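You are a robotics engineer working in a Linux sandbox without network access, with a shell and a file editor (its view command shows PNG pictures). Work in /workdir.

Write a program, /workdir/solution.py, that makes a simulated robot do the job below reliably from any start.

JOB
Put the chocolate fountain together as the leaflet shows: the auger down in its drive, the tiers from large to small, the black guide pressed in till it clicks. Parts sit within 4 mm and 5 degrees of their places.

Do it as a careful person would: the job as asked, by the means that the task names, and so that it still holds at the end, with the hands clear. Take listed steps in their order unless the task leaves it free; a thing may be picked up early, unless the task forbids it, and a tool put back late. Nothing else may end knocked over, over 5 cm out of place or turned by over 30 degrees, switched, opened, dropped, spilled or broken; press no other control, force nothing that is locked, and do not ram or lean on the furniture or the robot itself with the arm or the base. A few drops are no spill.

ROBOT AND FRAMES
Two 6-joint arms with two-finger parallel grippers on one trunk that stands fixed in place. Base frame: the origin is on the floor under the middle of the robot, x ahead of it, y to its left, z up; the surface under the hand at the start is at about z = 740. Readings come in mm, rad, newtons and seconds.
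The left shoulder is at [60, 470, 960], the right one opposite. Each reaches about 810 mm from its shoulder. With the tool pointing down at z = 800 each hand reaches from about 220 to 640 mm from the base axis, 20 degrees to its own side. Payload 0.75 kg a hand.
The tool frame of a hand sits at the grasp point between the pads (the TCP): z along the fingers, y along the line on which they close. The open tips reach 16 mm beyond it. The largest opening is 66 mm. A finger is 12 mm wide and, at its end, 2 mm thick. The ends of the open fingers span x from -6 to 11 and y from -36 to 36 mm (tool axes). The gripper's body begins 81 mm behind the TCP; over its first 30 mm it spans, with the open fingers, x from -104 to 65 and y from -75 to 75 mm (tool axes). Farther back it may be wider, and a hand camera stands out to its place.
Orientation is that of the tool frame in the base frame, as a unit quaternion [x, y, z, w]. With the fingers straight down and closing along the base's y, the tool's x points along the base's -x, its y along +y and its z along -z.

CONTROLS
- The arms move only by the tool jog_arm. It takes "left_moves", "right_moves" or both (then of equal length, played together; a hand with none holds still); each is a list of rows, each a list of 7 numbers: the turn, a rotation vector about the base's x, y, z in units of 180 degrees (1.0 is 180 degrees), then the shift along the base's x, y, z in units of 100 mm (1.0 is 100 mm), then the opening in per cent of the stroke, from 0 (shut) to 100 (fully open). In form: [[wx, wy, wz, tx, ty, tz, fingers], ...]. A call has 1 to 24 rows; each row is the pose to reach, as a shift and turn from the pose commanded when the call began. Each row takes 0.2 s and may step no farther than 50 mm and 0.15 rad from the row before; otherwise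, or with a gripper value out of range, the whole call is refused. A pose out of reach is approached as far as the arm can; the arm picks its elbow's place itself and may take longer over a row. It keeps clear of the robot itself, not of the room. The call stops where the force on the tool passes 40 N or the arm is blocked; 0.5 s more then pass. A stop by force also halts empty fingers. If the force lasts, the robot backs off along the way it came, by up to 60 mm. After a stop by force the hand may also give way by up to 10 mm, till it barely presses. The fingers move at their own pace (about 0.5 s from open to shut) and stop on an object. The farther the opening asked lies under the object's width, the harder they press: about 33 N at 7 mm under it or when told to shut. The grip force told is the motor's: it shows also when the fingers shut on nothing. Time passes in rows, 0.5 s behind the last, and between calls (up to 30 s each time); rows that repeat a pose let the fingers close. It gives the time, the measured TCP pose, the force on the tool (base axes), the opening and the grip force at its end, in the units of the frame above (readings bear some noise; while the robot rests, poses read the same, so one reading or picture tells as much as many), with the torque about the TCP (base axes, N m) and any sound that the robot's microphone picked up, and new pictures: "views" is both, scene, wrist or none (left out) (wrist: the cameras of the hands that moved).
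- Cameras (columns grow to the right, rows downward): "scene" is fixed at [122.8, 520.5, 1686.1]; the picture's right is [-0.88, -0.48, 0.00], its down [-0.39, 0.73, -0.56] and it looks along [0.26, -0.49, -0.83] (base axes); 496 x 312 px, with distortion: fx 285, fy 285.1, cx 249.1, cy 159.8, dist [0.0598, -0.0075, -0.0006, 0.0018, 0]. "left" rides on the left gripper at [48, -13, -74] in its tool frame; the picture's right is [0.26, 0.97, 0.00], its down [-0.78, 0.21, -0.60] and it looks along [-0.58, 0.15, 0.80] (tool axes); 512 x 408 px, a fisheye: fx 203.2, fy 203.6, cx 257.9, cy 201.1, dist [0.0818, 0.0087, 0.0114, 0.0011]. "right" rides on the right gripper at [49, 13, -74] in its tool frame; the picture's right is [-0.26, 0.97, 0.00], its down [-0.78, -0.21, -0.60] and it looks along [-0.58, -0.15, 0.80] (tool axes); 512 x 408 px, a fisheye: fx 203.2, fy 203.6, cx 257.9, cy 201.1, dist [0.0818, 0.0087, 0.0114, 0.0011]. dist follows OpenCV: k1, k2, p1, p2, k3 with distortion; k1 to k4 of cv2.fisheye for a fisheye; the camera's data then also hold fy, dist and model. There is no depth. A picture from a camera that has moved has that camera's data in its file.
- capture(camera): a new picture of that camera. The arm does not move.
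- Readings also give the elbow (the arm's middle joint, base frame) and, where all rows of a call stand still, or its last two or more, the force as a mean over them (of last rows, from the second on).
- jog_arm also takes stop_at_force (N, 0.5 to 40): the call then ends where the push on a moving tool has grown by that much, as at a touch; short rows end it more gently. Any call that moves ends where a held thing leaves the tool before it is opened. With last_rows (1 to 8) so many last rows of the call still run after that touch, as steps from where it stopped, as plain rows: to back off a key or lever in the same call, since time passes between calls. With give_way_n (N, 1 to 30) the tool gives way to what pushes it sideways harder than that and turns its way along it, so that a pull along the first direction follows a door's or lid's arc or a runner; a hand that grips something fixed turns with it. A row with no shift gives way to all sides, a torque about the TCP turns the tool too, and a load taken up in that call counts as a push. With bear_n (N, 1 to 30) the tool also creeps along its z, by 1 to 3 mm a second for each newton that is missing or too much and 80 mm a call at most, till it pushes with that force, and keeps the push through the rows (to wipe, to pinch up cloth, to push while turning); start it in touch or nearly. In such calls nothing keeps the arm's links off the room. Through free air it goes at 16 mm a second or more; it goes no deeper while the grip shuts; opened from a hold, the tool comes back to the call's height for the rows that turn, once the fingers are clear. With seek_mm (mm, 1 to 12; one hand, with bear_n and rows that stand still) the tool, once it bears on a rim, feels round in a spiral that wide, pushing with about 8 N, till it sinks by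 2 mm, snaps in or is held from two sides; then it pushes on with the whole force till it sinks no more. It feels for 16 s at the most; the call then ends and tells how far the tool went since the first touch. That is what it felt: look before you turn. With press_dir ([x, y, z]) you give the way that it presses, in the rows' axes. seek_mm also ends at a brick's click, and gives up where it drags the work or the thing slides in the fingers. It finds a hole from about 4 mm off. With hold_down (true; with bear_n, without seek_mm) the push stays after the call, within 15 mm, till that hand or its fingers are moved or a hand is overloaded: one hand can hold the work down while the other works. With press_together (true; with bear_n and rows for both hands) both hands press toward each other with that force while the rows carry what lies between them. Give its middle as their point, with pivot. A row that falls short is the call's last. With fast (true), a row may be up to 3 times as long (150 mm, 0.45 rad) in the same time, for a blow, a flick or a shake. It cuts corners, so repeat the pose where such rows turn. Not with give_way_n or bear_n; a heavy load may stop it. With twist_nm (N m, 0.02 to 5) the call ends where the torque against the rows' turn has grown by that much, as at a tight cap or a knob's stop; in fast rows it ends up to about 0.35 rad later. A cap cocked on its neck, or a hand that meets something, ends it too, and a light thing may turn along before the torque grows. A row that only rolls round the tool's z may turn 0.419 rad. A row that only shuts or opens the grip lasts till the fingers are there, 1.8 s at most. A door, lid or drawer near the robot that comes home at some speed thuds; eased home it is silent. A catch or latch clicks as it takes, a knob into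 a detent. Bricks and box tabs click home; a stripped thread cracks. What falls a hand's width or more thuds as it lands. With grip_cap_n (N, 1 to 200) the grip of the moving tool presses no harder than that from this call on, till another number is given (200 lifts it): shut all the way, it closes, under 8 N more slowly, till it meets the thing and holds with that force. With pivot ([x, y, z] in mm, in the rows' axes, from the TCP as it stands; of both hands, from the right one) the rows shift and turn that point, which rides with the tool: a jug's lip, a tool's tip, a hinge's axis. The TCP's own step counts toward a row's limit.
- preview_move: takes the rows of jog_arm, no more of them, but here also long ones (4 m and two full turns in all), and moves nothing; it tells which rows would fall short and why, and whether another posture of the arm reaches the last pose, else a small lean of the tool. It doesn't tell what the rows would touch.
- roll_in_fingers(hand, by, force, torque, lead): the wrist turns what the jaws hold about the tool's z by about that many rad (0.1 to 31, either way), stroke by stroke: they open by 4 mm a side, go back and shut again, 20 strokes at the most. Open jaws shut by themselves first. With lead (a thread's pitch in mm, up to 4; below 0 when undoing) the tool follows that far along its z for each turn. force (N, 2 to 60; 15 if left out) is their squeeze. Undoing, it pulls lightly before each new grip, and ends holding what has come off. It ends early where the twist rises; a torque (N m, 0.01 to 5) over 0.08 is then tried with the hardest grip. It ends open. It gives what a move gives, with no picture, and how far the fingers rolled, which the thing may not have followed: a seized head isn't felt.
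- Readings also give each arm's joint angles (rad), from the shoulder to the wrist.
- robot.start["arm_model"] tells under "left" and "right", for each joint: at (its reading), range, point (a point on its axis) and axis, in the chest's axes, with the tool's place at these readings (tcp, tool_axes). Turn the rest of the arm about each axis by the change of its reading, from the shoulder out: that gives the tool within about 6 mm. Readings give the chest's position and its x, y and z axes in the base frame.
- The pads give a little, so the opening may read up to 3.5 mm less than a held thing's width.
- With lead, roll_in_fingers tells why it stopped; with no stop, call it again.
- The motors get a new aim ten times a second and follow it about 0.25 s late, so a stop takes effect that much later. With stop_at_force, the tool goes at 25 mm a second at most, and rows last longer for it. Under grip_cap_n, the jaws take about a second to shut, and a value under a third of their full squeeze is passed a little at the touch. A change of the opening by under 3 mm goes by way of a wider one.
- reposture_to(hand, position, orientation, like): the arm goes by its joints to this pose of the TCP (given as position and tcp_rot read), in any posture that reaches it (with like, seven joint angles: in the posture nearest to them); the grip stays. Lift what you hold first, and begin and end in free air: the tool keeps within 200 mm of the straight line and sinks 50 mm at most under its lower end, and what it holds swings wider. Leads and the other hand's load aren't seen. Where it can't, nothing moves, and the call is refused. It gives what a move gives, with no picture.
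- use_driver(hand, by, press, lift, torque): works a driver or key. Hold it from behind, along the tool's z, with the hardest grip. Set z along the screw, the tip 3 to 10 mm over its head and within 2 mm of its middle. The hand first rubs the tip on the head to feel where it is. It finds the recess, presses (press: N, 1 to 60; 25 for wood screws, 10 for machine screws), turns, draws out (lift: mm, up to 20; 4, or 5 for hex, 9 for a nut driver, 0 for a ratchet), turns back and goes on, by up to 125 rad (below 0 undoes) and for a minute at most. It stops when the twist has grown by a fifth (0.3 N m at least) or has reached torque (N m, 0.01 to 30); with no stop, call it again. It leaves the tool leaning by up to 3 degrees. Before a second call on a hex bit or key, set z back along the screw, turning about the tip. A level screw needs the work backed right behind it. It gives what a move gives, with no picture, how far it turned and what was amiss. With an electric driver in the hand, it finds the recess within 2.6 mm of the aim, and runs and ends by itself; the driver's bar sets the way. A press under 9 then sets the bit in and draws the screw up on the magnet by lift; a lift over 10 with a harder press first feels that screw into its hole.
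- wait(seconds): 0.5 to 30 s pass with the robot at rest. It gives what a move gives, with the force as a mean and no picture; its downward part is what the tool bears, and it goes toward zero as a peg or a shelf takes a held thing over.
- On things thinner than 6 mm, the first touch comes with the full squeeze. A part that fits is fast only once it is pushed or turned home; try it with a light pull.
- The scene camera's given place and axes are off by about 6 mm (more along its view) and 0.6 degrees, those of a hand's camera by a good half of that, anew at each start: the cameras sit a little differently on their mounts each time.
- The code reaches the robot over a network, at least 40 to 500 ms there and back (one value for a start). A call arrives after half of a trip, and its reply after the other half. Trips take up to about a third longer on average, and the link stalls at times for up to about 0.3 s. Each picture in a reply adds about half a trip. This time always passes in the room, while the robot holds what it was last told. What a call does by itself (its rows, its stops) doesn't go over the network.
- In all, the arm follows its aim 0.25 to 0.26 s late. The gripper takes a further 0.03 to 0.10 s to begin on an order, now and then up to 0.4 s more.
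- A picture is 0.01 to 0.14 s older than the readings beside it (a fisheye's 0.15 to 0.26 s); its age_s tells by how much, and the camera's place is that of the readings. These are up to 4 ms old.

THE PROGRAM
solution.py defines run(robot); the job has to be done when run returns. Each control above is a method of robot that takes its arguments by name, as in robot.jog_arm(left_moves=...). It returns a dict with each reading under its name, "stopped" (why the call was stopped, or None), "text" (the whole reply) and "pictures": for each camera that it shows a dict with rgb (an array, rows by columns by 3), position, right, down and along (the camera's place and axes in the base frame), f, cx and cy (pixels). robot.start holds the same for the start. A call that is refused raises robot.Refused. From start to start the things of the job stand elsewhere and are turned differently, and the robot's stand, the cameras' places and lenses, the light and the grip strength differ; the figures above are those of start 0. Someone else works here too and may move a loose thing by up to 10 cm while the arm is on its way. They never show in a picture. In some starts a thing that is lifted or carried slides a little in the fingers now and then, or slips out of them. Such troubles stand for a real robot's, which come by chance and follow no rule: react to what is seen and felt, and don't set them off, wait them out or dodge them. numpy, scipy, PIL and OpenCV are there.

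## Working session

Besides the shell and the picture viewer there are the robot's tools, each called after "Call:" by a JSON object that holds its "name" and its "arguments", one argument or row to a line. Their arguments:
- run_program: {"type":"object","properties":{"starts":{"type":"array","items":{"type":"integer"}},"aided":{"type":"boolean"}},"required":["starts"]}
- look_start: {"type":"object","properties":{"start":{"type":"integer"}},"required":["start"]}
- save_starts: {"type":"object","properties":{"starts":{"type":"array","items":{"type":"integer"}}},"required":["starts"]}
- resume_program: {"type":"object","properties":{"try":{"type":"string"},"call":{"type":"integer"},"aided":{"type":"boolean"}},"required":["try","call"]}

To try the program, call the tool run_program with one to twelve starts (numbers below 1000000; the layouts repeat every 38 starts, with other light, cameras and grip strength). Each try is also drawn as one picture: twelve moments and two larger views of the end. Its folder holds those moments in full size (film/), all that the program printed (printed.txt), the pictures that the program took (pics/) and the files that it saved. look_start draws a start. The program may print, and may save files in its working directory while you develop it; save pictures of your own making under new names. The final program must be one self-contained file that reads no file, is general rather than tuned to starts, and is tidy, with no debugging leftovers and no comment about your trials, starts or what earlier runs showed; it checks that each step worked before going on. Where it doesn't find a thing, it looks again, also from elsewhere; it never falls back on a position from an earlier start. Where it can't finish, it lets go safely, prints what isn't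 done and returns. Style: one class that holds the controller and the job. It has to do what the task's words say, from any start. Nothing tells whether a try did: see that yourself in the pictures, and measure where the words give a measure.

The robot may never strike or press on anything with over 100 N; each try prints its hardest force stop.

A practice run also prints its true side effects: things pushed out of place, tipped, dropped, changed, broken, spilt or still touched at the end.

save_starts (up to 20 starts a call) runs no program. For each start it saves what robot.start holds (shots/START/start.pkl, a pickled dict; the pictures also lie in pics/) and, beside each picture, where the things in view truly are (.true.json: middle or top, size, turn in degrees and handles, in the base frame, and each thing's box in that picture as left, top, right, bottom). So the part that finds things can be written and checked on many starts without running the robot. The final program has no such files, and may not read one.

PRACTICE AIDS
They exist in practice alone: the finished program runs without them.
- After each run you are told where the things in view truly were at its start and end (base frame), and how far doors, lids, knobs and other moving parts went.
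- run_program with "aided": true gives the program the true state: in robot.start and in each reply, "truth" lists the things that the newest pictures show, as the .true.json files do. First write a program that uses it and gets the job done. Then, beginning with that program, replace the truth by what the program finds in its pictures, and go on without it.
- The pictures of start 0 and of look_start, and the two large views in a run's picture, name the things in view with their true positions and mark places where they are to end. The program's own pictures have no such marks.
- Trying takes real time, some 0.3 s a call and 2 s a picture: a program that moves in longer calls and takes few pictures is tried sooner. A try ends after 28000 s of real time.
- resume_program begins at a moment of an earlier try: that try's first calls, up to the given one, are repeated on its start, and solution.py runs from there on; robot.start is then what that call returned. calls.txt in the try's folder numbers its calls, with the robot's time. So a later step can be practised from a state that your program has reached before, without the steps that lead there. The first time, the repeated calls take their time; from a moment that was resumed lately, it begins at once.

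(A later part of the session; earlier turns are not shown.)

```bash
cd /workdir && cat src/d_arm.py src/e_parts.py src/f_control.py src/g_seeing.py
```

```text
# ---------------------------------------------------------------- the arms

UPPER_ARM, FOREARM, HAND = np.array([59.55, 0, 300]), 300.0, 199.7
JOINT_LOW = np.array([-2.9, -1.7, 0.4, -2.9, 0.2, -2.9])
JOINT_HIGH = np.array([2.9, 1.17, 3.0, 2.9, 2.1, 2.9])
LEVERS = np.array([600, 600, 450, 200, 220, 120])
JOINT_DOUBT = np.array([0.003, 0.004, 0.004, 0.008, 0.008, 0.008])
COMPLIANCE = np.array([4, 5.4, 4, 20, 3.4, 20]) * 1e-6
STROKE = 66.0


def spin(axis, angles):
    return turn(np.multiply.outer(angles, EYE[axis]).reshape(-1, 3)).reshape(np.shape(angles) + (3, 3))


def attitude(azimuth, pitch, roll=0.0):
    """The tool pitched up from straight down towards the azimuth, then rolled about its own z."""
    return spin(2, azimuth) @ spin(1, np.pi - np.asarray(pitch)) @ spin(2, roll)


def chain(shoulder, q):
    """Elbow, wrist, joint axes and tool frame for any array of joint angles."""
    q = np.asarray(q)
    waist = spin(2, q[..., 0])
    elbow = shoulder + waist @ spin(1, q[..., 1]) @ UPPER_ARM
    fore = waist @ spin(1, q[..., 1] + q[..., 2]) @ spin(2, q[..., 3])
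    wrist = elbow + FOREARM * fore[..., 2]
    hand = fore @ spin(1, q[..., 4]) @ spin(2, q[..., 5])
    axes = np.stack([waist[..., 2], waist[..., 1], waist[..., 1], fore[..., 2], fore[..., 1], hand[..., 2]], -2)
    return SimpleNamespace(elbow=elbow, wrist=wrist, axes=axes, tool=pose(hand, wrist + HAND * hand[..., 2]),
                           pivots=np.stack([shoulder + 0 * elbow] * 2 + [elbow] + [wrist] * 3, -2))


def joints_for(shoulder, tool):
    """Joint angles for any array of tool frames; NaN where the wrist is out of reach."""
    d = tool[..., :3, 3] - HAND * tool[..., :3, 2] - shoulder
    upper, bend = np.linalg.norm(UPPER_ARM), np.arctan2(UPPER_ARM[0], UPPER_ARM[2])
    c = ((d * d).sum(-1) - upper ** 2 - FOREARM ** 2) / (2 * upper * FOREARM)
    waist, elbow = np.arctan2(d[..., 1], d[..., 0]), np.arccos(np.clip(c, -1, 1))
    lift = (np.arctan2(np.hypot(d[..., 0], d[..., 1]), d[..., 2])
            - np.arctan2(FOREARM * np.sin(elbow), upper + FOREARM * np.cos(elbow)))
    m = np.swapaxes(spin(2, waist) @ spin(1, lift + elbow), -1, -2) @ tool[..., :3, :3]
    q = np.stack([waist, lift - bend, elbow + bend, np.arctan2(m[..., 1, 2], m[..., 0, 2]),
                  np.arccos(np.clip(m[..., 2, 2], -1, 1)), np.arctan2(m[..., 2, 1], -m[..., 2, 0])], -1)
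    return np.where((np.abs(c) < 1)[..., None], q, np.nan)


def joint_room(q):
    """How far the joints are from their nearest limit; negative where they cannot be taken."""
    return np.nan_to_num(np.minimum(q - JOINT_LOW, JOINT_HIGH - q).min(-1), nan=-1.0)


def joint_twists(links, point):
    """How a frame at this point moves with each joint, as columns."""
    return np.hstack([np.cross(links.axes, point - links.pivots), links.axes]).T


def joint_slack(shoulder, q):
    """How far each joint sags under its load, and how far its command must lead to make it slip."""
    links = chain(shoulder, q)
    centres = np.stack([shoulder + 0.75 * (links.elbow - shoulder), links.elbow + 0.62 * (links.wrist - links.elbow),
                        links.wrist + links.tool[..., :3, :3] @ [-8, 0, 85]], -2)
    weights = np.array([[1, 1, 1]] * 2 + [[0, 1, 1]] + [[0, 0, 1]] * 3) * [7.75, 7.26, 7.06]
    moments = weights @ centres - weights.sum(1)[:, None] * links.pivots
    torque = (np.cross(moments, -UP) * links.axes).sum(-1) / 1000
    sag = [0, 4.5, 7, 0, 2, 0] + torque * [0, 3, 0, 10, 0, 0]
    play = [2.3, 10, 6, 2.5, 4.5, 3.5] + np.abs(torque) * [0, 1.6, 0, 0, 0, 0]
    return sag / 1000, play / 1000


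def finger_balls():
    """Balls (x, y, z, radius) that fill the finger on the +y side, y counted from its pad."""
    balls = []
    for z in (14, 10.5, 7, 3, -2, -8, -15, -23, -33, -45, -59, -73):
        half = np.interp(z, [-81, -60, -50, 16], [22, 23, 27, 5])
        inner, outer = np.interp(z, [-55, 16], [7.5, 0]), np.interp(z, [-81, -42, 16], [30, 26, 2])
        radius = max(0.55 * (outer - inner), 2)
        reach = max(half - 0.85 * radius, 0)
        balls += [(3 + x, (inner + outer) / 2, z - 1, radius) for x in np.linspace(-reach, reach, 4 if z > -20 else 3)]
    return np.array(balls + [(21, y, -47, 11) for y in (10, 15, 20)])


FINGER_BALLS = finger_balls()
FINGER_EDGES = np.array([[(0.2, -1.3, 9.5), (-20.7, 4.5, -48.6)], [(9.5, 0, 15.5), (16.1, 14.2, -17.4)]])
PALM_BALLS = np.array([(x, y, -95, 18) for x in (-8, 21) for y in (-62, -37, -12, 12, 37, 62)]
                      + [(0, 0, z, 33) for z in (-125, -160, -195)]
                      + [(x, 0, -123, 29) for x in (-45, -75, -103)] + [(40, 0, -100, 22)], float)


def hand_balls(arm, width):
    finger = FINGER_BALLS + [0, width / 2, 0, 0]
    return np.vstack([finger, finger * [1, -1, 1, 1], PALM_BALLS, [(55, -15 * arm.side, -82, 13)]])


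def arm_balls(arm, q, width, load=None):
    """Centres and radii of balls that fill the arm at any array of joint angles, with those of a load."""
    links, f = chain(arm.shoulder, q), np.linspace(0, 1, 8)[:, None]
    hand = hand_balls(arm, width) if load is None else np.vstack([hand_balls(arm, width), load])
    elbow, wrist = links.elbow[..., None, :], links.wrist[..., None, :]
    centres = [arm.shoulder + f[3:-1] * (elbow - arm.shoulder), elbow + f * (wrist - elbow),
               hand[:, :3] @ np.swapaxes(links.tool[..., :3, :3], -1, -2) + links.tool[..., None, :3, 3]]
    return np.concatenate(centres, -2), np.r_[[45] * 5, [36] * 7, hand[:, 3]]


def load_balls(shape, grip):
    return np.c_[carry(grip, shape.balls[:, :3]), shape.balls[:, 3]]


# ---------------------------------------------------------------- how each part is held and where it goes

PAD_MIDDLE = 3.0
AZIMUTHS = np.radians(np.arange(-180, 180, 7.5))
DETOUR = 9.0


def handling(grasps, depth, on, seat, gates, mouth=0):
    """How a part is held and fitted.

    Each grasp is (radius, height, width, pitch, roll): the fingers close there, `depth` beyond the TCP.
    The part sits `seat` above the foot of the one it goes `on`. Its opening, at the height `mouth`, has to pass
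    a narrow place at each of the `gates`, which are heights above that seat.
    """
    radii, heights, widths, pitches, rolls = np.array(grasps, float).T
    rotations, pinch = attitude(0.0, np.radians(pitches), np.radians(rolls)), np.array([PAD_MIDDLE, 0, depth])
    return SimpleNamespace(holds=pose(rotations, np.c_[-radii, 0 * radii, heights] - rotations @ pinch), pinch=pinch,
                           heights=heights, widths=widths, opening=min(widths.max() + 24, STROKE),
                           on=on, seat=seat, gates=gates, mouth=UP * mouth)


def across(height, width, *pitches):
    return [(0, height, width, pitch, 0) for pitch in pitches]


PARTS = {
    "basin": handling([(86, 26, 2, 44, 90), (86, 26, 2, 44, -90)], 4, "base", 75, [22]),
    "column": handling(across(137, 37.6, 45, 55, 65, 75, 85), 2, "basin", 2.5, [19]),
    "auger": handling(across(201, 8, 70, 80, 90, 100) + across(135, 22, 60, 75, 90), 7, "column", 5, [180, 162.5, 13]),
    "large": handling(across(36.7, 50.2, 45, 53, 60, 66), 4, "column", 51, [110, 40.5], 24),
    "middle": handling(across(32.7, 44.2, 45, 53, 60, 65), 4, "column", 95.5, [69, 36.3], 20),
    "small": handling(across(29.5, 38.2, 45, 53, 60, 64), 4, "column", 135, [33], 17),
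    "crown": handling(across(24, 53.8, 45, 53, 60), 4, "column", 173, [12]),
    "guide": handling(across(29, 16, 35, 45, 53, 60), 7, "crown", 9, [30, 9]),
}
SEARCH_ORDER = ("base", "basin", "large", "holder", "column", "middle", "small", "crown", "guide")
OVERLOOKS = np.array([(50, 310, 310, 80, 20), (-110, 330, 330, 35, 10), (-130, 130, 340, 22, 13)])
MEETING_PLACES = [pose(EYE, (x, y, z)) for x in (330, 410) for y in (-90, 0, 90) for z in (900, 960)]


def tipped(name, tilt, yaw):
    """The frame of a part that rests with its middle over the origin, tipped by tilt degrees towards the yaw."""
    frame = pose(spin(2, yaw) @ spin(1, np.radians(tilt))) @ pose(EYE, -SHAPES[name].middle)
    return shifted(frame, -carry(frame, SHAPES[name].balls[:, :3])[:, 2].min() * UP)


class Trouble(Exception):
    """A step that did not go as planned."""


class Fountain:
    """The controller of both arms and the job that they do."""

    def __init__(self, robot):
        self.robot, self.things, self.done, self.random = robot, {}, ["base"], np.random.default_rng(0)
        self.arms = [SimpleNamespace(name=name, side=side, offset=np.zeros(6), lead=np.zeros((2, 6)), aim=None,
                                     shoulder=np.add(robot.start["chest position"], [60, 470 * side, 0]),
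                                     opening=STROKE, held=None, grip=None, turn=0.0, looked=np.zeros(6), drift=0.5)
                     for name, side in (("left", 1), ("right", -1))]
        self.clicked, self.keyed, self.keep_out = False, False, ()
        self.scene = make_shot(robot.start["pictures"]["scene"]).frame
        self.note(robot.start)
        for arm in self.arms:
            arm.mount = inverse(self.tool(arm)) @ make_shot(robot.start["pictures"][arm.name]).frame

    # ------------------------------------------------------------ readings and motion

    def note(self, reply):
        """Take over the readings of a reply; the tool's pose refines the coarse joint angles."""
        weights = np.array([4e-3] * 3 + [0.5] * 3)
        for arm in self.arms:
            signs = np.array([-arm.side, 1, 1, -arm.side, 1, -arm.side])
            q = np.delete(reply[f"{arm.name}_joint angles"], 2) * signs
            told = pose(Rotation.from_quat(reply[f"{arm.name}_tcp_rot"]).as_matrix(), reply[f"{arm.name}_position"])
            links = chain(arm.shoulder, q)
            slope = weights[:, None] * joint_twists(links, links.tool[:3, 3])
            miss = weights * twist_between(links.tool, told)
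            arm.read = q + np.linalg.solve(slope.T @ slope + np.eye(6), slope.T @ miss)
            arm.width = reply[f"{arm.name}_gripper_width"]
            arm.force = np.array(reply[f"{arm.name}_wrist_force"])
        heard = str(reply.get("heard"))
        self.clicked = "snap" in heard or "click" in heard or self.clicked and "pop" not in heard
        return reply

    def joints(self, arm):
        return arm.read + arm.offset

    def tool(self, arm):
        return chain(arm.shoulder, self.joints(arm)).tool

    def other(self, arm):
        return self.arms[arm is self.arms[0]]

    def send(self, arm, aims, **options):
        """Command a row for each of these joint aims, with more rows where a step would be too long."""
        if arm.aim is None:
            here = chain(arm.shoulder, arm.read).tool
            self.note(self.robot.reposture_to(hand=arm.name, position=here[:3, 3].tolist(),
                                              orientation=Rotation.from_matrix(here[:3, :3]).as_quat().tolist()))
            arm.aim = joints_for(arm.shoulder, here)
        rows, pending = [arm.aim], list(aims)[::-1]
        while pending:
            step = twist_between(*chain(arm.shoulder, [rows[-1], pending[-1]]).tool)
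            count = int(max(length(step[:3]) / 47, length(step[3:]) / 0.14)) + 1
            if count == 1:
                rows.append(pending.pop())
            else:
                pending.extend(np.linspace(pending[-1], rows[-1], count + 1)[1:-1])
        for batch in np.array_split(rows[1:], (len(rows) + 22) // 24):
            origin, *frames = chain(arm.shoulder, np.vstack([arm.aim, batch])).tool
            steps = np.array([twist_between(origin, frame) for frame in frames])
            moves = np.c_[steps[:, 3:] / np.pi, steps[:, :3] / 100, np.full(len(steps), arm.opening * 100 / STROKE)]
            reply = self.note(self.robot.jog_arm(**{f"{arm.name}_moves": moves.tolist()}, **options))
            arm.aim = batch[-1]
            if reply["stopped"]:
                arm.aim = None
                break
        return reply

    def drive(self, arm, path, learn=True, force=np.zeros(3)):
        """Follow a path of true joint angles, leading each joint by its sag, its friction and the force to exert."""
        aims, at, joints = [], arm.read, np.arange(6)
        links = chain(arm.shoulder, path[-1])
        strain = COMPLIANCE * (force @ joint_twists(links, links.tool[:3, 3])[:3])
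        for want in np.asarray(path) - arm.offset:
            way = np.where(np.abs(want - at) * LEVERS > 0.25, np.sign(want - at), 0)
            sag, play = joint_slack(arm.shoulder, want)
            side = (way > 0).astype(int)
            lead = way * (play + arm.lead[side, joints])
            aims.append(want - sag + lead + strain)
            at = np.where(way != 0, want, at)
        reply = self.send(arm, aims + [aims[-1]] * 2 + [aims[-1] - 0.6 * lead])
        if reply["stopped"]:
            raise Trouble(f"the {arm.name} arm was stopped: {reply['stopped']}")
        if learn:
            miss = np.clip(way * (want - arm.read), -0.008, 0.008)
            arm.lead[side, joints] = np.clip(arm.lead[side, joints] + 0.3 * miss, -0.008, 0.012)
        return reply

    def line(self, arm, goal, step=20.0, learn=False):
        """Move the tool straight to the goal frame."""
        start = self.tool(arm)
        twist = twist_between(start, goal)
        shares = eased(max(length(twist[:3]), 250 * length(twist[3:])) / step)
        path = joints_for(arm.shoulder, twisted(start, shares * twist))
        if joint_room(path).min() < -0.12 or np.abs(np.diff(np.vstack([self.joints(arm), path]), axis=0)).max() > 1:
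            raise Trouble(f"the {arm.name} arm cannot follow a straight line there")
        self.drive(arm, path, learn)

    def settle(self, arm, goal, point=np.zeros(3), within=1.0, tries=5):
        """Bring a point that rides with the tool to where the goal frame puts it, by small turns of the joints."""
        for _ in range(tries):
            links = chain(arm.shoulder, self.joints(arm))
            here = carry(links.tool, point)
            miss = np.r_[carry(goal, point) - here, twist_between(links.tool, goal)[3:]]
            if length(miss[:3]) < within and length(miss[3:]) < 0.02:
                break
            weights = np.array([1, 1, 1, 25, 25, 25]) * (1 if length(miss[3:]) < 0.02 else np.repeat([1, 6], 3))
            slope = weights[:, None] * joint_twists(links, here)
            turns = np.linalg.solve(slope.T @ slope + 1500 * np.eye(6), slope.T @ (weights * miss))
            self.drive(arm, [self.joints(arm) + turns])

    def set_fingers(self, arm, opening, **options):
        arm.opening = float(np.clip(opening, 0, STROKE))
        self.send(arm, [arm.aim if arm.aim is not None else arm.read] * 3, **options)

    # ------------------------------------------------------------ keeping clear

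    def load(self, arm):
        return None if arm.held is None else load_balls(self.things[arm.held].shape, arm.grip)

    def clearance(self, arm, q, width, load=None, skip=(), others=None):
        """The least gap between the arm and everything else, for any array of joint angles.

        `others` are the postures of the other arm to keep clear of; by default its present one.
        """
        centres, radii = arm_balls(arm, np.nan_to_num(q), width, load)
        board = local(self.things["board"].frame, centres)
        gaps = np.min([PLATFORM.gap(centres)] + [shape.gap(board) for shape in SURROUNDINGS + self.keep_out], 0)
        for name, thing in self.things.items():
            if name not in skip and all(name != a.held for a in self.arms):
                gaps = np.minimum(gaps, thing.shape.gap(local(thing.frame, centres)))
        other = self.other(arm)
        spare, cargo = (-5, None) if other.held in skip else (8, self.load(other))
        for posture in [self.joints(other)] if others is None else others:
            places, sizes = arm_balls(other, posture, other.width, cargo)
            distances, nearest = cKDTree(places).query(centres, k=3, distance_upper_bound=130)
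            gaps = np.minimum(gaps, (distances - np.r_[sizes, 0][nearest]).min(-1) - spare)
        return np.where(joint_room(q) > -0.12, (gaps - radii).min(-1), -99)

    def route(self, arm, goal, margin=25.0):
        """Corners of a path in joint space that keeps clear of everything and keeps a held part upright."""
        start, width, load = self.joints(arm), max(arm.width, 0), self.load(arm)
        if joint_room(goal) < -0.12:
            return None
        first, last = chain(arm.shoulder, [start, goal]).tool
        end_gaps = np.minimum(self.clearance(arm, [start, goal], width, load), margin) - 2

        def passable(a, b):
            path = np.linspace(a, b, int(length((b - a) * LEVERS) / 18) + 3)
            tools = chain(arm.shoulder, path).tool
            need = np.minimum(end_gaps[0] + 0.2 * length(tools[:, :3, 3] - first[:3, 3]),
                              end_gaps[1] + 0.2 * length(tools[:, :3, 3] - last[:3, 3]))
            upright = np.maximum(tools[:, 2, :3] @ first[2, :3], tools[:, 2, :3] @ last[2, :3]).min()
            level = load is None or upright > min(0.93, np.sqrt(0.5 + 0.5 * first[2, :3] @ last[2, :3]) - 0.03)
            return level and (self.clearance(arm, path, width, load) >= np.minimum(need, margin)).all()

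        for count, spread in ((60, 50), (150, 90), (400, 130)):
            shares = np.clip(self.random.uniform(-0.3, 1.3, (count, 1)), 0, 1)
            tools = twisted(first, shares * twist_between(first, last))
            shifts = spread * (self.random.normal(size=(count, 3)) + [-0.3, 0, 1.2])
            nodes = joints_for(arm.shoulder, pose(spin(2, self.random.normal(size=count) * spread / 200)
                                                  @ tools[:, :3, :3], tools[:, :3, 3] + shifts))
            nodes = nodes[joint_room(nodes) > 0.05]
            nodes = np.vstack([start, goal, nodes[self.clearance(arm, nodes, width, load) > margin + 5]])
            costs, checked = length((nodes[:, None] - nodes) * LEVERS) + 40, set()
            for _ in range(2 * count):
                before = shortest_path(costs, indices=1, return_predecessors=True, method="D")[1]
                if before[0] < 0:
                    break
                order = [0]
                while order[-1] != 1:
                    order.append(before[order[-1]])
                for a, b in zip(order, order[1:]):
                    if (a, b) not in checked and not passable(nodes[a], nodes[b]):
                        costs[a, b] = costs[b, a] = 0
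                        break
                    checked.add((a, b))
                else:
                    return nodes[order]
        return None

    # ------------------------------------------------------------ looking

    def calibrate_mount(self, arm):
        """Find where the camera really sits on the hand, from the edges of the open fingers."""
        shot = make_shot(self.robot.start["pictures"][arm.name])
        shot.frame, shot.free = arm.mount, {"mount": np.diag([3, 3, 3, 0.004, 0.004, 0.004])}
        edges = FINGER_EDGES + [0, arm.width / 2, 0]
        fingers = body(block((0, 0, 0), (0, 0, 0), lambda eye: np.vstack([edges, edges * [1, -1, 1]])), pose())
        fit_outlines([shot], [fingers], 22, 200)
        if fingers.support > 0.7:
            arm.mount = shot.frame

    def shot_of(self, picture, arm=None):
        """A picture just taken by this arm's camera, or by the fixed one, with what the arms hide in it."""
        shot = make_shot(picture)
        shot.arm, shot.frame = arm, self.scene
        if arm:
            arm.drift = np.clip(length((arm.read - arm.looked) * LEVERS) / 300, 0.15, 0.5)
            arm.looked, shot.read, shot.frame = arm.read, arm.read, self.tool(arm) @ arm.mount
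            cover(shot, carry(self.tool(arm), [(24, y, -95) for y in range(-72, 73, 6)]), np.full(25, 12.0))
        for each in self.arms:
            cover(shot, *arm_balls(each, self.joints(each), each.width))
        return shot

    def photograph(self, *arms):
        self.note(self.robot.wait(seconds=0.5))
        return [self.shot_of(self.robot.capture(camera=arm.name)["pictures"][arm.name], arm) for arm in arms]

    def measure(self, shots, doubts, search=8.0, drift=None):
        """Fit the arms' joint offsets, and the things named in doubts (mm across, mm up, rad), to the shots.

        Unless `drift` says otherwise, an arm's offsets are doubted by how far it has moved since its last look.
        """
        sigma = {arm.name: JOINT_DOUBT * (drift or arm.drift) for arm in self.arms}
        for number, shot in enumerate(shots):
            shot.frame, shot.free = self.scene, {"scene": (drift or 1) * np.diag([1.5] * 3 + [0.002] * 3)}
            if shot.arm:
                links = chain(shot.arm.shoulder, shot.read + shot.arm.offset)
                shot.frame = links.tool @ shot.arm.mount
                shot.free = {shot.arm.name: joint_twists(links, shot.frame[:3, 3]) * sigma[shot.arm.name],
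                             number: np.diag([0.4] * 3 + [0.002] * 3)}
        for name, thing in self.things.items():
            across, up, lean = doubts.get(name, (0.7, 0.3, 0))
            thing.free, centre = {}, carry(thing.frame, thing.shape.middle)
            for arm in self.arms:
                if arm.held == name:
                    links = chain(arm.shoulder, self.joints(arm))
                    thing.frame, centre = links.tool @ arm.grip, links.tool[:3, 3]
                    thing.free[arm.name] = joint_twists(links, thing.frame[:3, 3]) * sigma[arm.name]
            tilts = [UP] if thing.shape.profile is None else thing.frame[:3, :2].T
            thing.free[name] = np.c_[slides(np.diag([across, across, up])), lean * twists(thing.frame, tilts, centre)]
        before = {name: thing.frame for name, thing in self.things.items()}
        result = fit_outlines(shots, list(self.things.values()), search)
        self.scene = next((shot.frame for shot in shots if shot.arm is None), self.scene)
        for name, thing in self.things.items():
            thing.seen = thing.frame
            if name not in doubts:
                thing.frame = before[name]
        for arm in self.arms:
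            arm.offset = arm.offset + sigma[arm.name] * result.value.get(arm.name, 0)
            if arm.held:
                thing = self.things[arm.held]
                arm.grip = inverse(self.tool(arm)) @ thing.seen if arm.held in doubts else arm.grip
                thing.frame = self.tool(arm) @ arm.grip
        return result

    def spot(self, name, shots, doubt):
        """Shift a part to where the shots show it best, near to where it is thought to be."""
        thing, shifts = self.things[name], np.mgrid[-10:11, -10:11, -10:11].reshape(3, -1).T / 3
        fields = [edge_field(shot, 1.5, []) for shot in shots]
        scores = sweep(shots, fields, thing.shape, thing.frame[:3, :3], thing.frame[:3, 3] + doubt * shifts)
        thing.frame = shifted(thing.frame, doubt * shifts[(scores - 0.5 * length(shifts) ** 2).argmax()])

    def confirm(self, name, shots, doubts, search):
        """Measure, and make sure that the named part shows where it is thought to be."""
        self.measure(shots, doubts, search)
        if self.things[name].support < 0.35:
            raise Trouble(f"the {name} is not where it was expected")
```

```bash
cd /workdir && cat src/h_handling.py
```

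```text
    # ------------------------------------------------------------ choosing postures

    def rate(self, arm, tools, width, load=None, skip=(), others=(), reserve=0.0):
        """The cost of sequences of tool frames (..., steps, 4, 4); infinite where they cannot be followed."""
        q = joints_for(arm.shoulder, tools)
        room = joint_room(q - reserve * np.array([0, 0, 1, 0, 0.3, 0])).min(-1)
        swing, gap = np.abs(np.diff(np.nan_to_num(q), axis=-2)).max((-1, -2)), np.zeros(room.shape)
        possible = (room > 0) & (swing < 0.8)
        if possible.any():
            gap[possible] = self.clearance(arm, q[possible], width, load, skip, others).min(-1)
        cost = 0.1 / (np.clip(room, 0, 0.5) + 0.05) + 15 / np.clip(gap + 2, 1, 35) + swing
        return np.where(gap > 1.5, cost, np.inf)

    def place_costs(self, arm, name, frame, holds, rise, reserve=0.0):
        """Tool frames and costs, by hold and azimuth, for lowering a part to frame from `rise` above."""
        tools = frame @ pose(spin(2, AZIMUTHS)) @ holds[:, None]
        steps = [shifted(tools, height * UP) for height in np.linspace(rise, 0, 4)] + [backed(tools, 45)]
        width = min(PARTS[name].widths[0] + 14, STROKE)
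        return tools, self.rate(arm, np.stack(steps, -3), width, skip=(name, "board"), reserve=reserve)

    def passage(self, start, end):
        """The cost of carrying a part from one posture to another: the forearm should not have to roll over."""
        roll = np.nan_to_num(np.abs(start - end)[..., 3])
        return 0.2 * roll + 4 * np.maximum(roll - 1.8, 0)

    def seat(self, name):
        return self.things[PARTS[name].on].frame @ pose(EYE, PARTS[name].seat * UP)

    def rise(self, name):
        """How far above its seat a part is clear of all that is already assembled."""
        tops = [self.things[n].frame[2, 3] + SHAPES[n].height for n in self.done]
        return max(tops) + 20 - self.seat(name)[2, 3]

    def plan(self, arm, name, frame, others=()):
        """The cost and the tool frame of the best grasp of a part at frame, with a view to fitting it."""
        part = PARTS[name]
        grasps = frame @ pose(spin(2, AZIMUTHS)) @ part.holds[:, None]
        steps = np.stack([backed(grasps, 65), backed(grasps, 30), grasps, shifted(grasps, 50 * UP * (not others))], -3)
        taking = self.rate(arm, steps, part.opening, skip=(name, "board"), others=others, reserve=0.2)
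        if not np.isfinite(taking).any():
            return np.inf, None
        places, fitting = self.place_costs(arm, name, self.seat(name), part.holds, self.rise(name), 0.22)
        fitting = fitting[:, None] + self.passage(joints_for(arm.shoulder, grasps)[:, :, None],
                                                  joints_for(arm.shoulder, places)[:, None])
        detour = DETOUR
        if name == "auger":
            fitting = np.where(np.cos(6 * (AZIMUTHS[:, None] - AZIMUTHS)) > 0.99, fitting, np.inf)
            detour = DETOUR * np.where(part.heights[:, None] > 190, 2, 1)
        costs = taking + np.minimum(fitting.min(-1), detour)
        return costs.min(), grasps[np.unravel_index(costs.argmin(), costs.shape)]

    def ways_to(self, arm, frame, rise, keyed=False):
        """The frames that the held part can be brought to by turning frame about its axis, with costs, best first."""
        tools, costs = self.place_costs(arm, arm.held, frame, inverse(arm.grip)[None], rise)
        costs = costs[0] + self.passage(self.joints(arm), joints_for(arm.shoulder, tools[0]))
        usable = np.isfinite(costs) & ((np.cos(6 * AZIMUTHS) > 0.99) | (not keyed))
        return [(costs[i], tools[0, i] @ arm.grip) for i in np.argsort(costs) if usable[i]]

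    def board_places(self, name, arms):
        """Free places on the board for a part to stand, near to these arms."""
        board = self.things["board"].frame
        spots = carry(board, [(x, y, 0) for x in range(-140, 141, 10) for y in range(-380, 381, 10)])
        gaps = np.min([thing.shape.gap(local(thing.frame, spots + UP * height)) for height in (5, 40, 110)
                       for other, thing in self.things.items() if other not in ("board", name)], 0) - SHAPES[name].radius
        reach = np.max([length(spots - arm.shoulder) for arm in arms], 0)
        costs, places = np.where(gaps > 12, reach - 2 * np.minimum(gaps, 50), np.inf), []
        while len(places) < 10 and np.isfinite(costs).any():
            places.append(pose(EYE, spots[costs.argmin()]))
            costs[length(spots - places[-1][:3, 3]) < 40] = np.inf
        return places

    def viewpoints(self, arm, points, others=None, across=None):
        """The postures from which the arm's camera best shows these points, if given across a direction."""
        count, middle = 2500, points.mean(0)
        towards = np.arctan2(*(middle - arm.shoulder)[1::-1]) + self.random.normal(size=count) * 0.6
        dip, distance = self.random.uniform(0.1, 0.9, count), self.random.uniform(130, 380, count)
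        sight = attitude(towards, np.pi / 2 - dip, self.random.uniform(-2, 2, count))
        eyes, rotations = middle - distance[:, None] * sight[..., 2], sight @ spin(1, self.random.uniform(0, 0.3, count))
        q = joints_for(arm.shoulder, pose(rotations, eyes - rotations @ arm.mount[:3, 3]))
        cost = distance / 100 + 2 * np.abs(dip - 0.45) + 0.001 * length((q - self.joints(arm)) * LEVERS)
        if across is not None:
            cost += 3 * (np.cos(towards) * across[0] + np.sin(towards) * across[1]) ** 2
        rays = unit(np.einsum("nki,nij->nkj", points - eyes[:, None], rotations))
        framed = (np.abs(rays[..., 1]) < 0.6) & (rays[..., 0] > -0.33) & (rays[..., 0] < 0.15)
        cost = np.where(joint_room(q) > 0.03, cost + 4 * (1 - framed.mean(1)), np.inf)
        best = np.argsort(cost)[:250]
        best = best[np.isfinite(cost[best])]
        best = best[self.clearance(arm, q[best], STROKE, others=others) > 28] if len(best) else best
        other = self.other(arm)
        balls, radii = arm_balls(other, others[-1] if others else self.joints(other), other.width)
        for i in best:
            rays = points - eyes[i]
            along = np.clip((balls - eyes[i]) @ rays.T / length(rays) ** 2, 0, 1)
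            blocked = (length(eyes[i] + along[..., None] * rays - balls[:, None]) < radii[:, None]).any(0)
            cost[i] += 4 * blocked.mean()
        return [q[i] for i in best[np.argsort(cost[best])][:4]]

    def travel_to_any(self, arm, postures):
        """Go to the first of the postures that there is a free way to, and tell which it was."""
        for number, q in enumerate(postures):
            corners = self.route(arm, q)
            if corners is not None:
                step = 42 if arm.held is None else 32
                self.drive(arm, np.vstack([a + (b - a) * eased(length((b - a) * LEVERS) / step)
                                           for a, b in zip(corners, corners[1:])]))
                return number
        return None

    def travel(self, arm, *tools):
        number = self.travel_to_any(arm, joints_for(arm.shoulder, np.array(tools)))
        if number is None:
            raise Trouble(f"no free way for the {arm.name} arm")
        return number

    def watch(self, arm, points, others=None, across=None):
        arm.opening = STROKE
        return self.travel_to_any(arm, self.viewpoints(arm, points, others, across)) is not None

    def park(self, arm):
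        rest = pose(attitude(-0.4 * arm.side, 0.45), arm.shoulder + [270, -70 * arm.side, 170])
        if length(rest[:3, 3] - self.tool(arm)[:3, 3]) > 40:
            self.travel(arm, rest)

    # ------------------------------------------------------------ taking and passing on

    def span(self, arm, name):
        """How wide a part is where the arm grips it."""
        part = PARTS[name]
        return part.widths[np.abs(part.heights - local(arm.grip, part.pinch)[2]).argmin()]

    def grips(self, arm, name):
        span = self.span(arm, name)
        return arm.width > 0.8 and abs(arm.width + 1.3 - span) < 0.15 * span + 3.5

    def pick(self, arm, name, tool):
        """Take a part with this grasp, from the board or from the other hand."""
        part, thing, other = PARTS[name], self.things[name], self.other(arm)
        hold = inverse(thing.frame) @ tool
        if other.held is None:
            self.park(other)
        arm.opening = part.opening
        self.travel(arm, backed(tool, 65))
        for distance in (28, 0):
            shots = self.photograph(arm, *[other] * bool(other.held))
            if distance and not other.held:
                self.spot(name, shots, 3)
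            lean = 0.02 if other.held or thing.frame[2, 2] < 0.999 else 0.002
            self.confirm(name, shots, {name: (1 if other.held else 2, 1, lean)}, 14 if distance and other.held else 6)
            goal = backed(thing.frame @ hold, distance)
            self.line(arm, goal, 8, True)
            self.settle(arm, goal, part.pinch, 1.5)
        arm.grip = inverse(self.tool(arm)) @ thing.frame
        self.set_fingers(arm, 0)
        self.set_fingers(arm, 0)
        if not self.grips(arm, name):
            raise Trouble(f"the fingers closed to {arm.width:.0f} mm on the {name}")
        arm.held = name
        if other.held:
            self.let_go(other)
        else:
            self.lift(arm, 65 if name == "auger" else 50)
        self.confirm(name, self.photograph(arm), {name: (2, 1.5, 0.015 if name == "auger" else 0.05)}, 16)

    def over_seat(self, name):
        """Whether a part is on the axis of the fountain, or over it."""
        return "base" in self.things and length((self.things[name].frame - self.things["base"].frame)[:2, 3]) < 20

    def lift(self, arm, height):
        """Raise the held part by so much, or clear of the fountain if it is on it."""
        if self.over_seat(arm.held):
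            height = self.rise(arm.held) - self.miss(arm)[2]
        if height > 10:
            self.line(arm, shifted(self.tool(arm), height * UP), 10)

    def let_go(self, arm):
        name, arm.held = arm.held, None
        self.set_fingers(arm, self.span(arm, name) + 16)
        self.line(arm, backed(self.tool(arm), 45), 10)

    def bring(self, arm, frames, lift):
        """Carry the held part to just above the first of these frames that it can get to, and tell which."""
        if not frames:
            raise Trouble(f"no place to bring the {arm.held} to")
        frame = frames[self.travel(arm, *[shifted(f, lift * UP) @ inverse(arm.grip) for f in frames])]
        self.confirm(arm.held, self.photograph(arm), {arm.held: (1, 1, 0.015)}, 10)
        return frame

    def put_on_board(self, arm, frames):
        name, frame = arm.held, self.bring(arm, frames, 40)
        self.line(arm, shifted(frame, 10 * UP) @ inverse(arm.grip), 8)
        self.line(arm, shifted(frame, -4 * UP) @ inverse(arm.grip), 3)
        self.things[name].frame = pose(frame[:3, :3], np.r_[(self.tool(arm) @ arm.grip)[:2, 3], frame[2, 3]])
        self.let_go(arm)
        self.confirm(name, self.photograph(arm), {name: (2, 0.3, 0.002)}, 10)
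        self.line(arm, shifted(self.tool(arm), 30 * UP))

    def reachable(self, arm, places, count):
        """For each place, so many frames that the held part can be brought to there, with their costs."""
        for place in places:
            for cost, frame in self.ways_to(arm, place, 40)[:3 * count:3]:
                above = joints_for(arm.shoulder, shifted(frame, 40 * UP) @ inverse(arm.grip))
                if self.clearance(arm, above, arm.width, self.load(arm), others=[]) > 12:
                    yield cost, frame

    def pass_on(self, arm):
        """Bring the held part to where the other hand can best take it: the auger in the air, the rest on the board."""
        name, other, options = arm.held, self.other(arm), []
        places = MEETING_PLACES if name == "auger" else self.board_places(name, self.arms)
        for cost, frame in self.reachable(arm, places, 3 if name == "auger" else 1):
            others = [joints_for(arm.shoulder, frame @ inverse(arm.grip))] if name == "auger" else []
            options.append((cost + self.plan(other, name, frame, others)[0], frame))
        frames = [frame for cost, frame in sorted(options, key=lambda option: option[0]) if np.isfinite(cost)][:4]
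        if name == "auger":
            self.bring(arm, frames, 0)
        else:
            self.put_on_board(arm, frames)

    def set_down(self, arm):
        """Leave a held part on the board; the auger, which cannot stand, is laid flat."""
        if arm.held:
            self.lift(arm, 0)
            places = self.board_places(arm.held, [arm])
            if arm.held == "auger":
                places = [place @ tipped("auger", 90, yaw) for place in places for yaw in (0, np.pi / 2, -np.pi / 2)]
            self.put_on_board(arm, [frame for _, frame in self.reachable(arm, places, 1)])

    # ------------------------------------------------------------ fitting

    def goal(self, arm, height, shift=(0, 0), yaw=0.0):
        """The tool frame that puts the held part so high above its seat."""
        return self.seat(arm.held) @ pose(spin(2, arm.turn + yaw), np.r_[shift, height]) @ inverse(arm.grip)

    def miss(self, arm):
        """Where the mouth of the held part is, from its place on the seat."""
        mouth = PARTS[arm.held].mouth
        return local(self.seat(arm.held), carry(self.tool(arm) @ arm.grip, mouth)) - mouth

    def watch_fit(self, arm, across):
        """Bring the other hand's camera to where it sees the held part meet the fountain, across a direction."""
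        part, rise = PARTS[arm.held], self.rise(arm.held)
        level = part.gates[0 if arm.held == "auger" else -1] + part.mouth[2]
        points = [(x, y, level + z) for x, y in ((-25, 0), (25, 0), (0, -25), (0, 25)) for z in (-10, 30)]
        postures = [joints_for(arm.shoulder, self.goal(arm, height)) for height in (rise, rise / 2, 0, part.gates[-1])]
        return self.watch(self.other(arm), carry(self.seat(arm.held), points), postures, unit(across[:2]))

    def look_at_fit(self, arm, widely=False):
        """Measure the held part and the one it goes on with both hands; search widely if it is not where it was.

        The hand that holds the auger cannot see its tip, so the other one looks at that from two sides.
        """
        name, shots = arm.held, self.photograph(*self.arms)
        eye = (self.tool(self.other(arm)) @ self.other(arm).mount)[:3, 3]
        if name == "auger" and self.miss(arm)[2] > 150 and self.watch_fit(arm, self.seat(name)[:3, 3] - eye):
            shots += self.photograph(self.other(arm))
        under = {PARTS[name].on: (1, 0.1, 0)}
        if not widely:
            self.measure(shots, {name: (1, 1, 0.02), **under}, 6)
        if widely or self.things[name].support < 0.55:
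            self.confirm(name, shots, {name: (1.8, 1.5, 0.05), **under}, 22)

    def align(self, arm, height):
        mouth = PARTS[arm.held].mouth
        self.lower(arm, height + 1)
        for _ in range(3):
            self.settle(arm, self.goal(arm, height), carry(arm.grip, mouth), 1.2)
            self.look_at_fit(arm)
            if length(self.miss(arm)[:2]) < 2.5:
                break
        self.settle(arm, self.goal(arm, height), carry(arm.grip, mouth), 0.8)

    def feel_round(self, arm, height, radius, swing):
        """Circle once with the held part under a light push, turning it to and fro by `swing`."""
        tools = [self.goal(arm, height - 0.2 * a, radius * np.array([np.cos(a), np.sin(a)]), swing * np.sin(a))
                 for a in np.linspace(0, 2 * np.pi, 13)] + [self.goal(arm, height - 2)]
        path = joints_for(arm.shoulder, np.array(tools))
        near = np.abs(np.nan_to_num(path) - self.joints(arm)).max(-1) < 1
        self.drive(arm, np.vstack([self.joints(arm), path[near & (joint_room(path) > -0.12)]]), False)

    def lower(self, arm, height, gate=None):
        """Lower the held part in short strokes, feeling round where it catches; tell whether it got there.

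        With a gate, it has got there once it is clearly below that height.
        """
        while self.miss(arm)[2] > height + 4:
            aim = max(self.miss(arm)[2] - 13, height)
            enough = gate - 4 if gate is not None and aim == height else aim + 5
            self.line(arm, self.goal(arm, aim), 3.5)
            for radius in (1.2, 2.2, 3.2):
                if self.miss(arm)[2] > enough:
                    self.feel_round(arm, aim, radius, 0.15 * radius * (arm.held == "auger" and aim < 30))
            if self.miss(arm)[2] > enough or aim == height:
                return self.miss(arm)[2] <= enough
        return True

    def thread(self, arm, gate):
        """Bring the held part past a narrow place."""
        for _ in range(4):
            self.align(arm, gate + 7)
            if self.lower(arm, max(gate - 8, -2), gate):
                return
            self.line(arm, self.goal(arm, self.miss(arm)[2] + 8), 4)
            self.look_at_fit(arm, True)
        raise Trouble(f"the {arm.held} does not slide on")

    def fit(self, arm, ways):
        """Put the held part on its seat, turned as in one of these frames, while the other hand watches."""
        name, self.clicked = arm.held, False
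        part, seat, rise = PARTS[name], self.seat(name), self.rise(name)
        frame = ways[self.travel(arm, *[shifted(frame, rise * UP) @ inverse(arm.grip) for frame in ways])]
        arm.turn = turn_of(seat[:3, :3].T @ frame[:3, :3])[2]
        self.watch_fit(arm, self.tool(arm)[:3, 2])
        self.look_at_fit(arm, True)
        for gate in part.gates:
            self.thread(arm, gate)
        self.lower(arm, 1)
        self.line(arm, self.goal(arm, -3), 4)
        self.look_at_fit(arm)
        if name == "guide":
            self.press(arm)
        elif self.miss(arm)[2] > 5:
            raise Trouble(f"the {name} does not go down to its seat")
        self.drive(arm, [self.joints(arm)], False)
        self.things[name].frame = self.seat(name) @ pose(spin(2, arm.turn * (name == "auger")))
        self.let_go(arm)
        if not self.inspect(name) or name not in self.done:
            raise Trouble(f"the {name} does not sit in its place")

    def inspect(self, name):
        """Tell whether a loose part shows on the fountain; it counts as done if it sits right there."""
        thing, shots = self.things[name], self.photograph(*self.arms)
        self.measure(shots, {name: (1, 3, 0.03)}, 12)
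        miss = inverse(self.seat(name)) @ thing.frame
        upright = miss[2, 2] > np.cos(np.radians(4))
        seated = upright and abs(miss[2, 3]) < 4 and length(miss[:2, 3]) < 7
        if thing.support > 0.35 and seated and (self.clicked or name != "guide"):
            thing.frame = self.seat(name) @ pose(spin(2, turn_of(miss[:3, :3])[2]))
            self.done.append(name)
        return thing.support > 0.35

    def press(self, arm):
        """Press the held guide straight down, a little harder each time, till it clicks."""
        for force in (4, 8, 12, 16):
            if not self.clicked:
                self.drive(arm, [joints_for(arm.shoulder, shifted(self.tool(arm), -2 * UP))] * 3, False, -force * UP)
        if not self.clicked:
            raise Trouble("the guide does not click")
```

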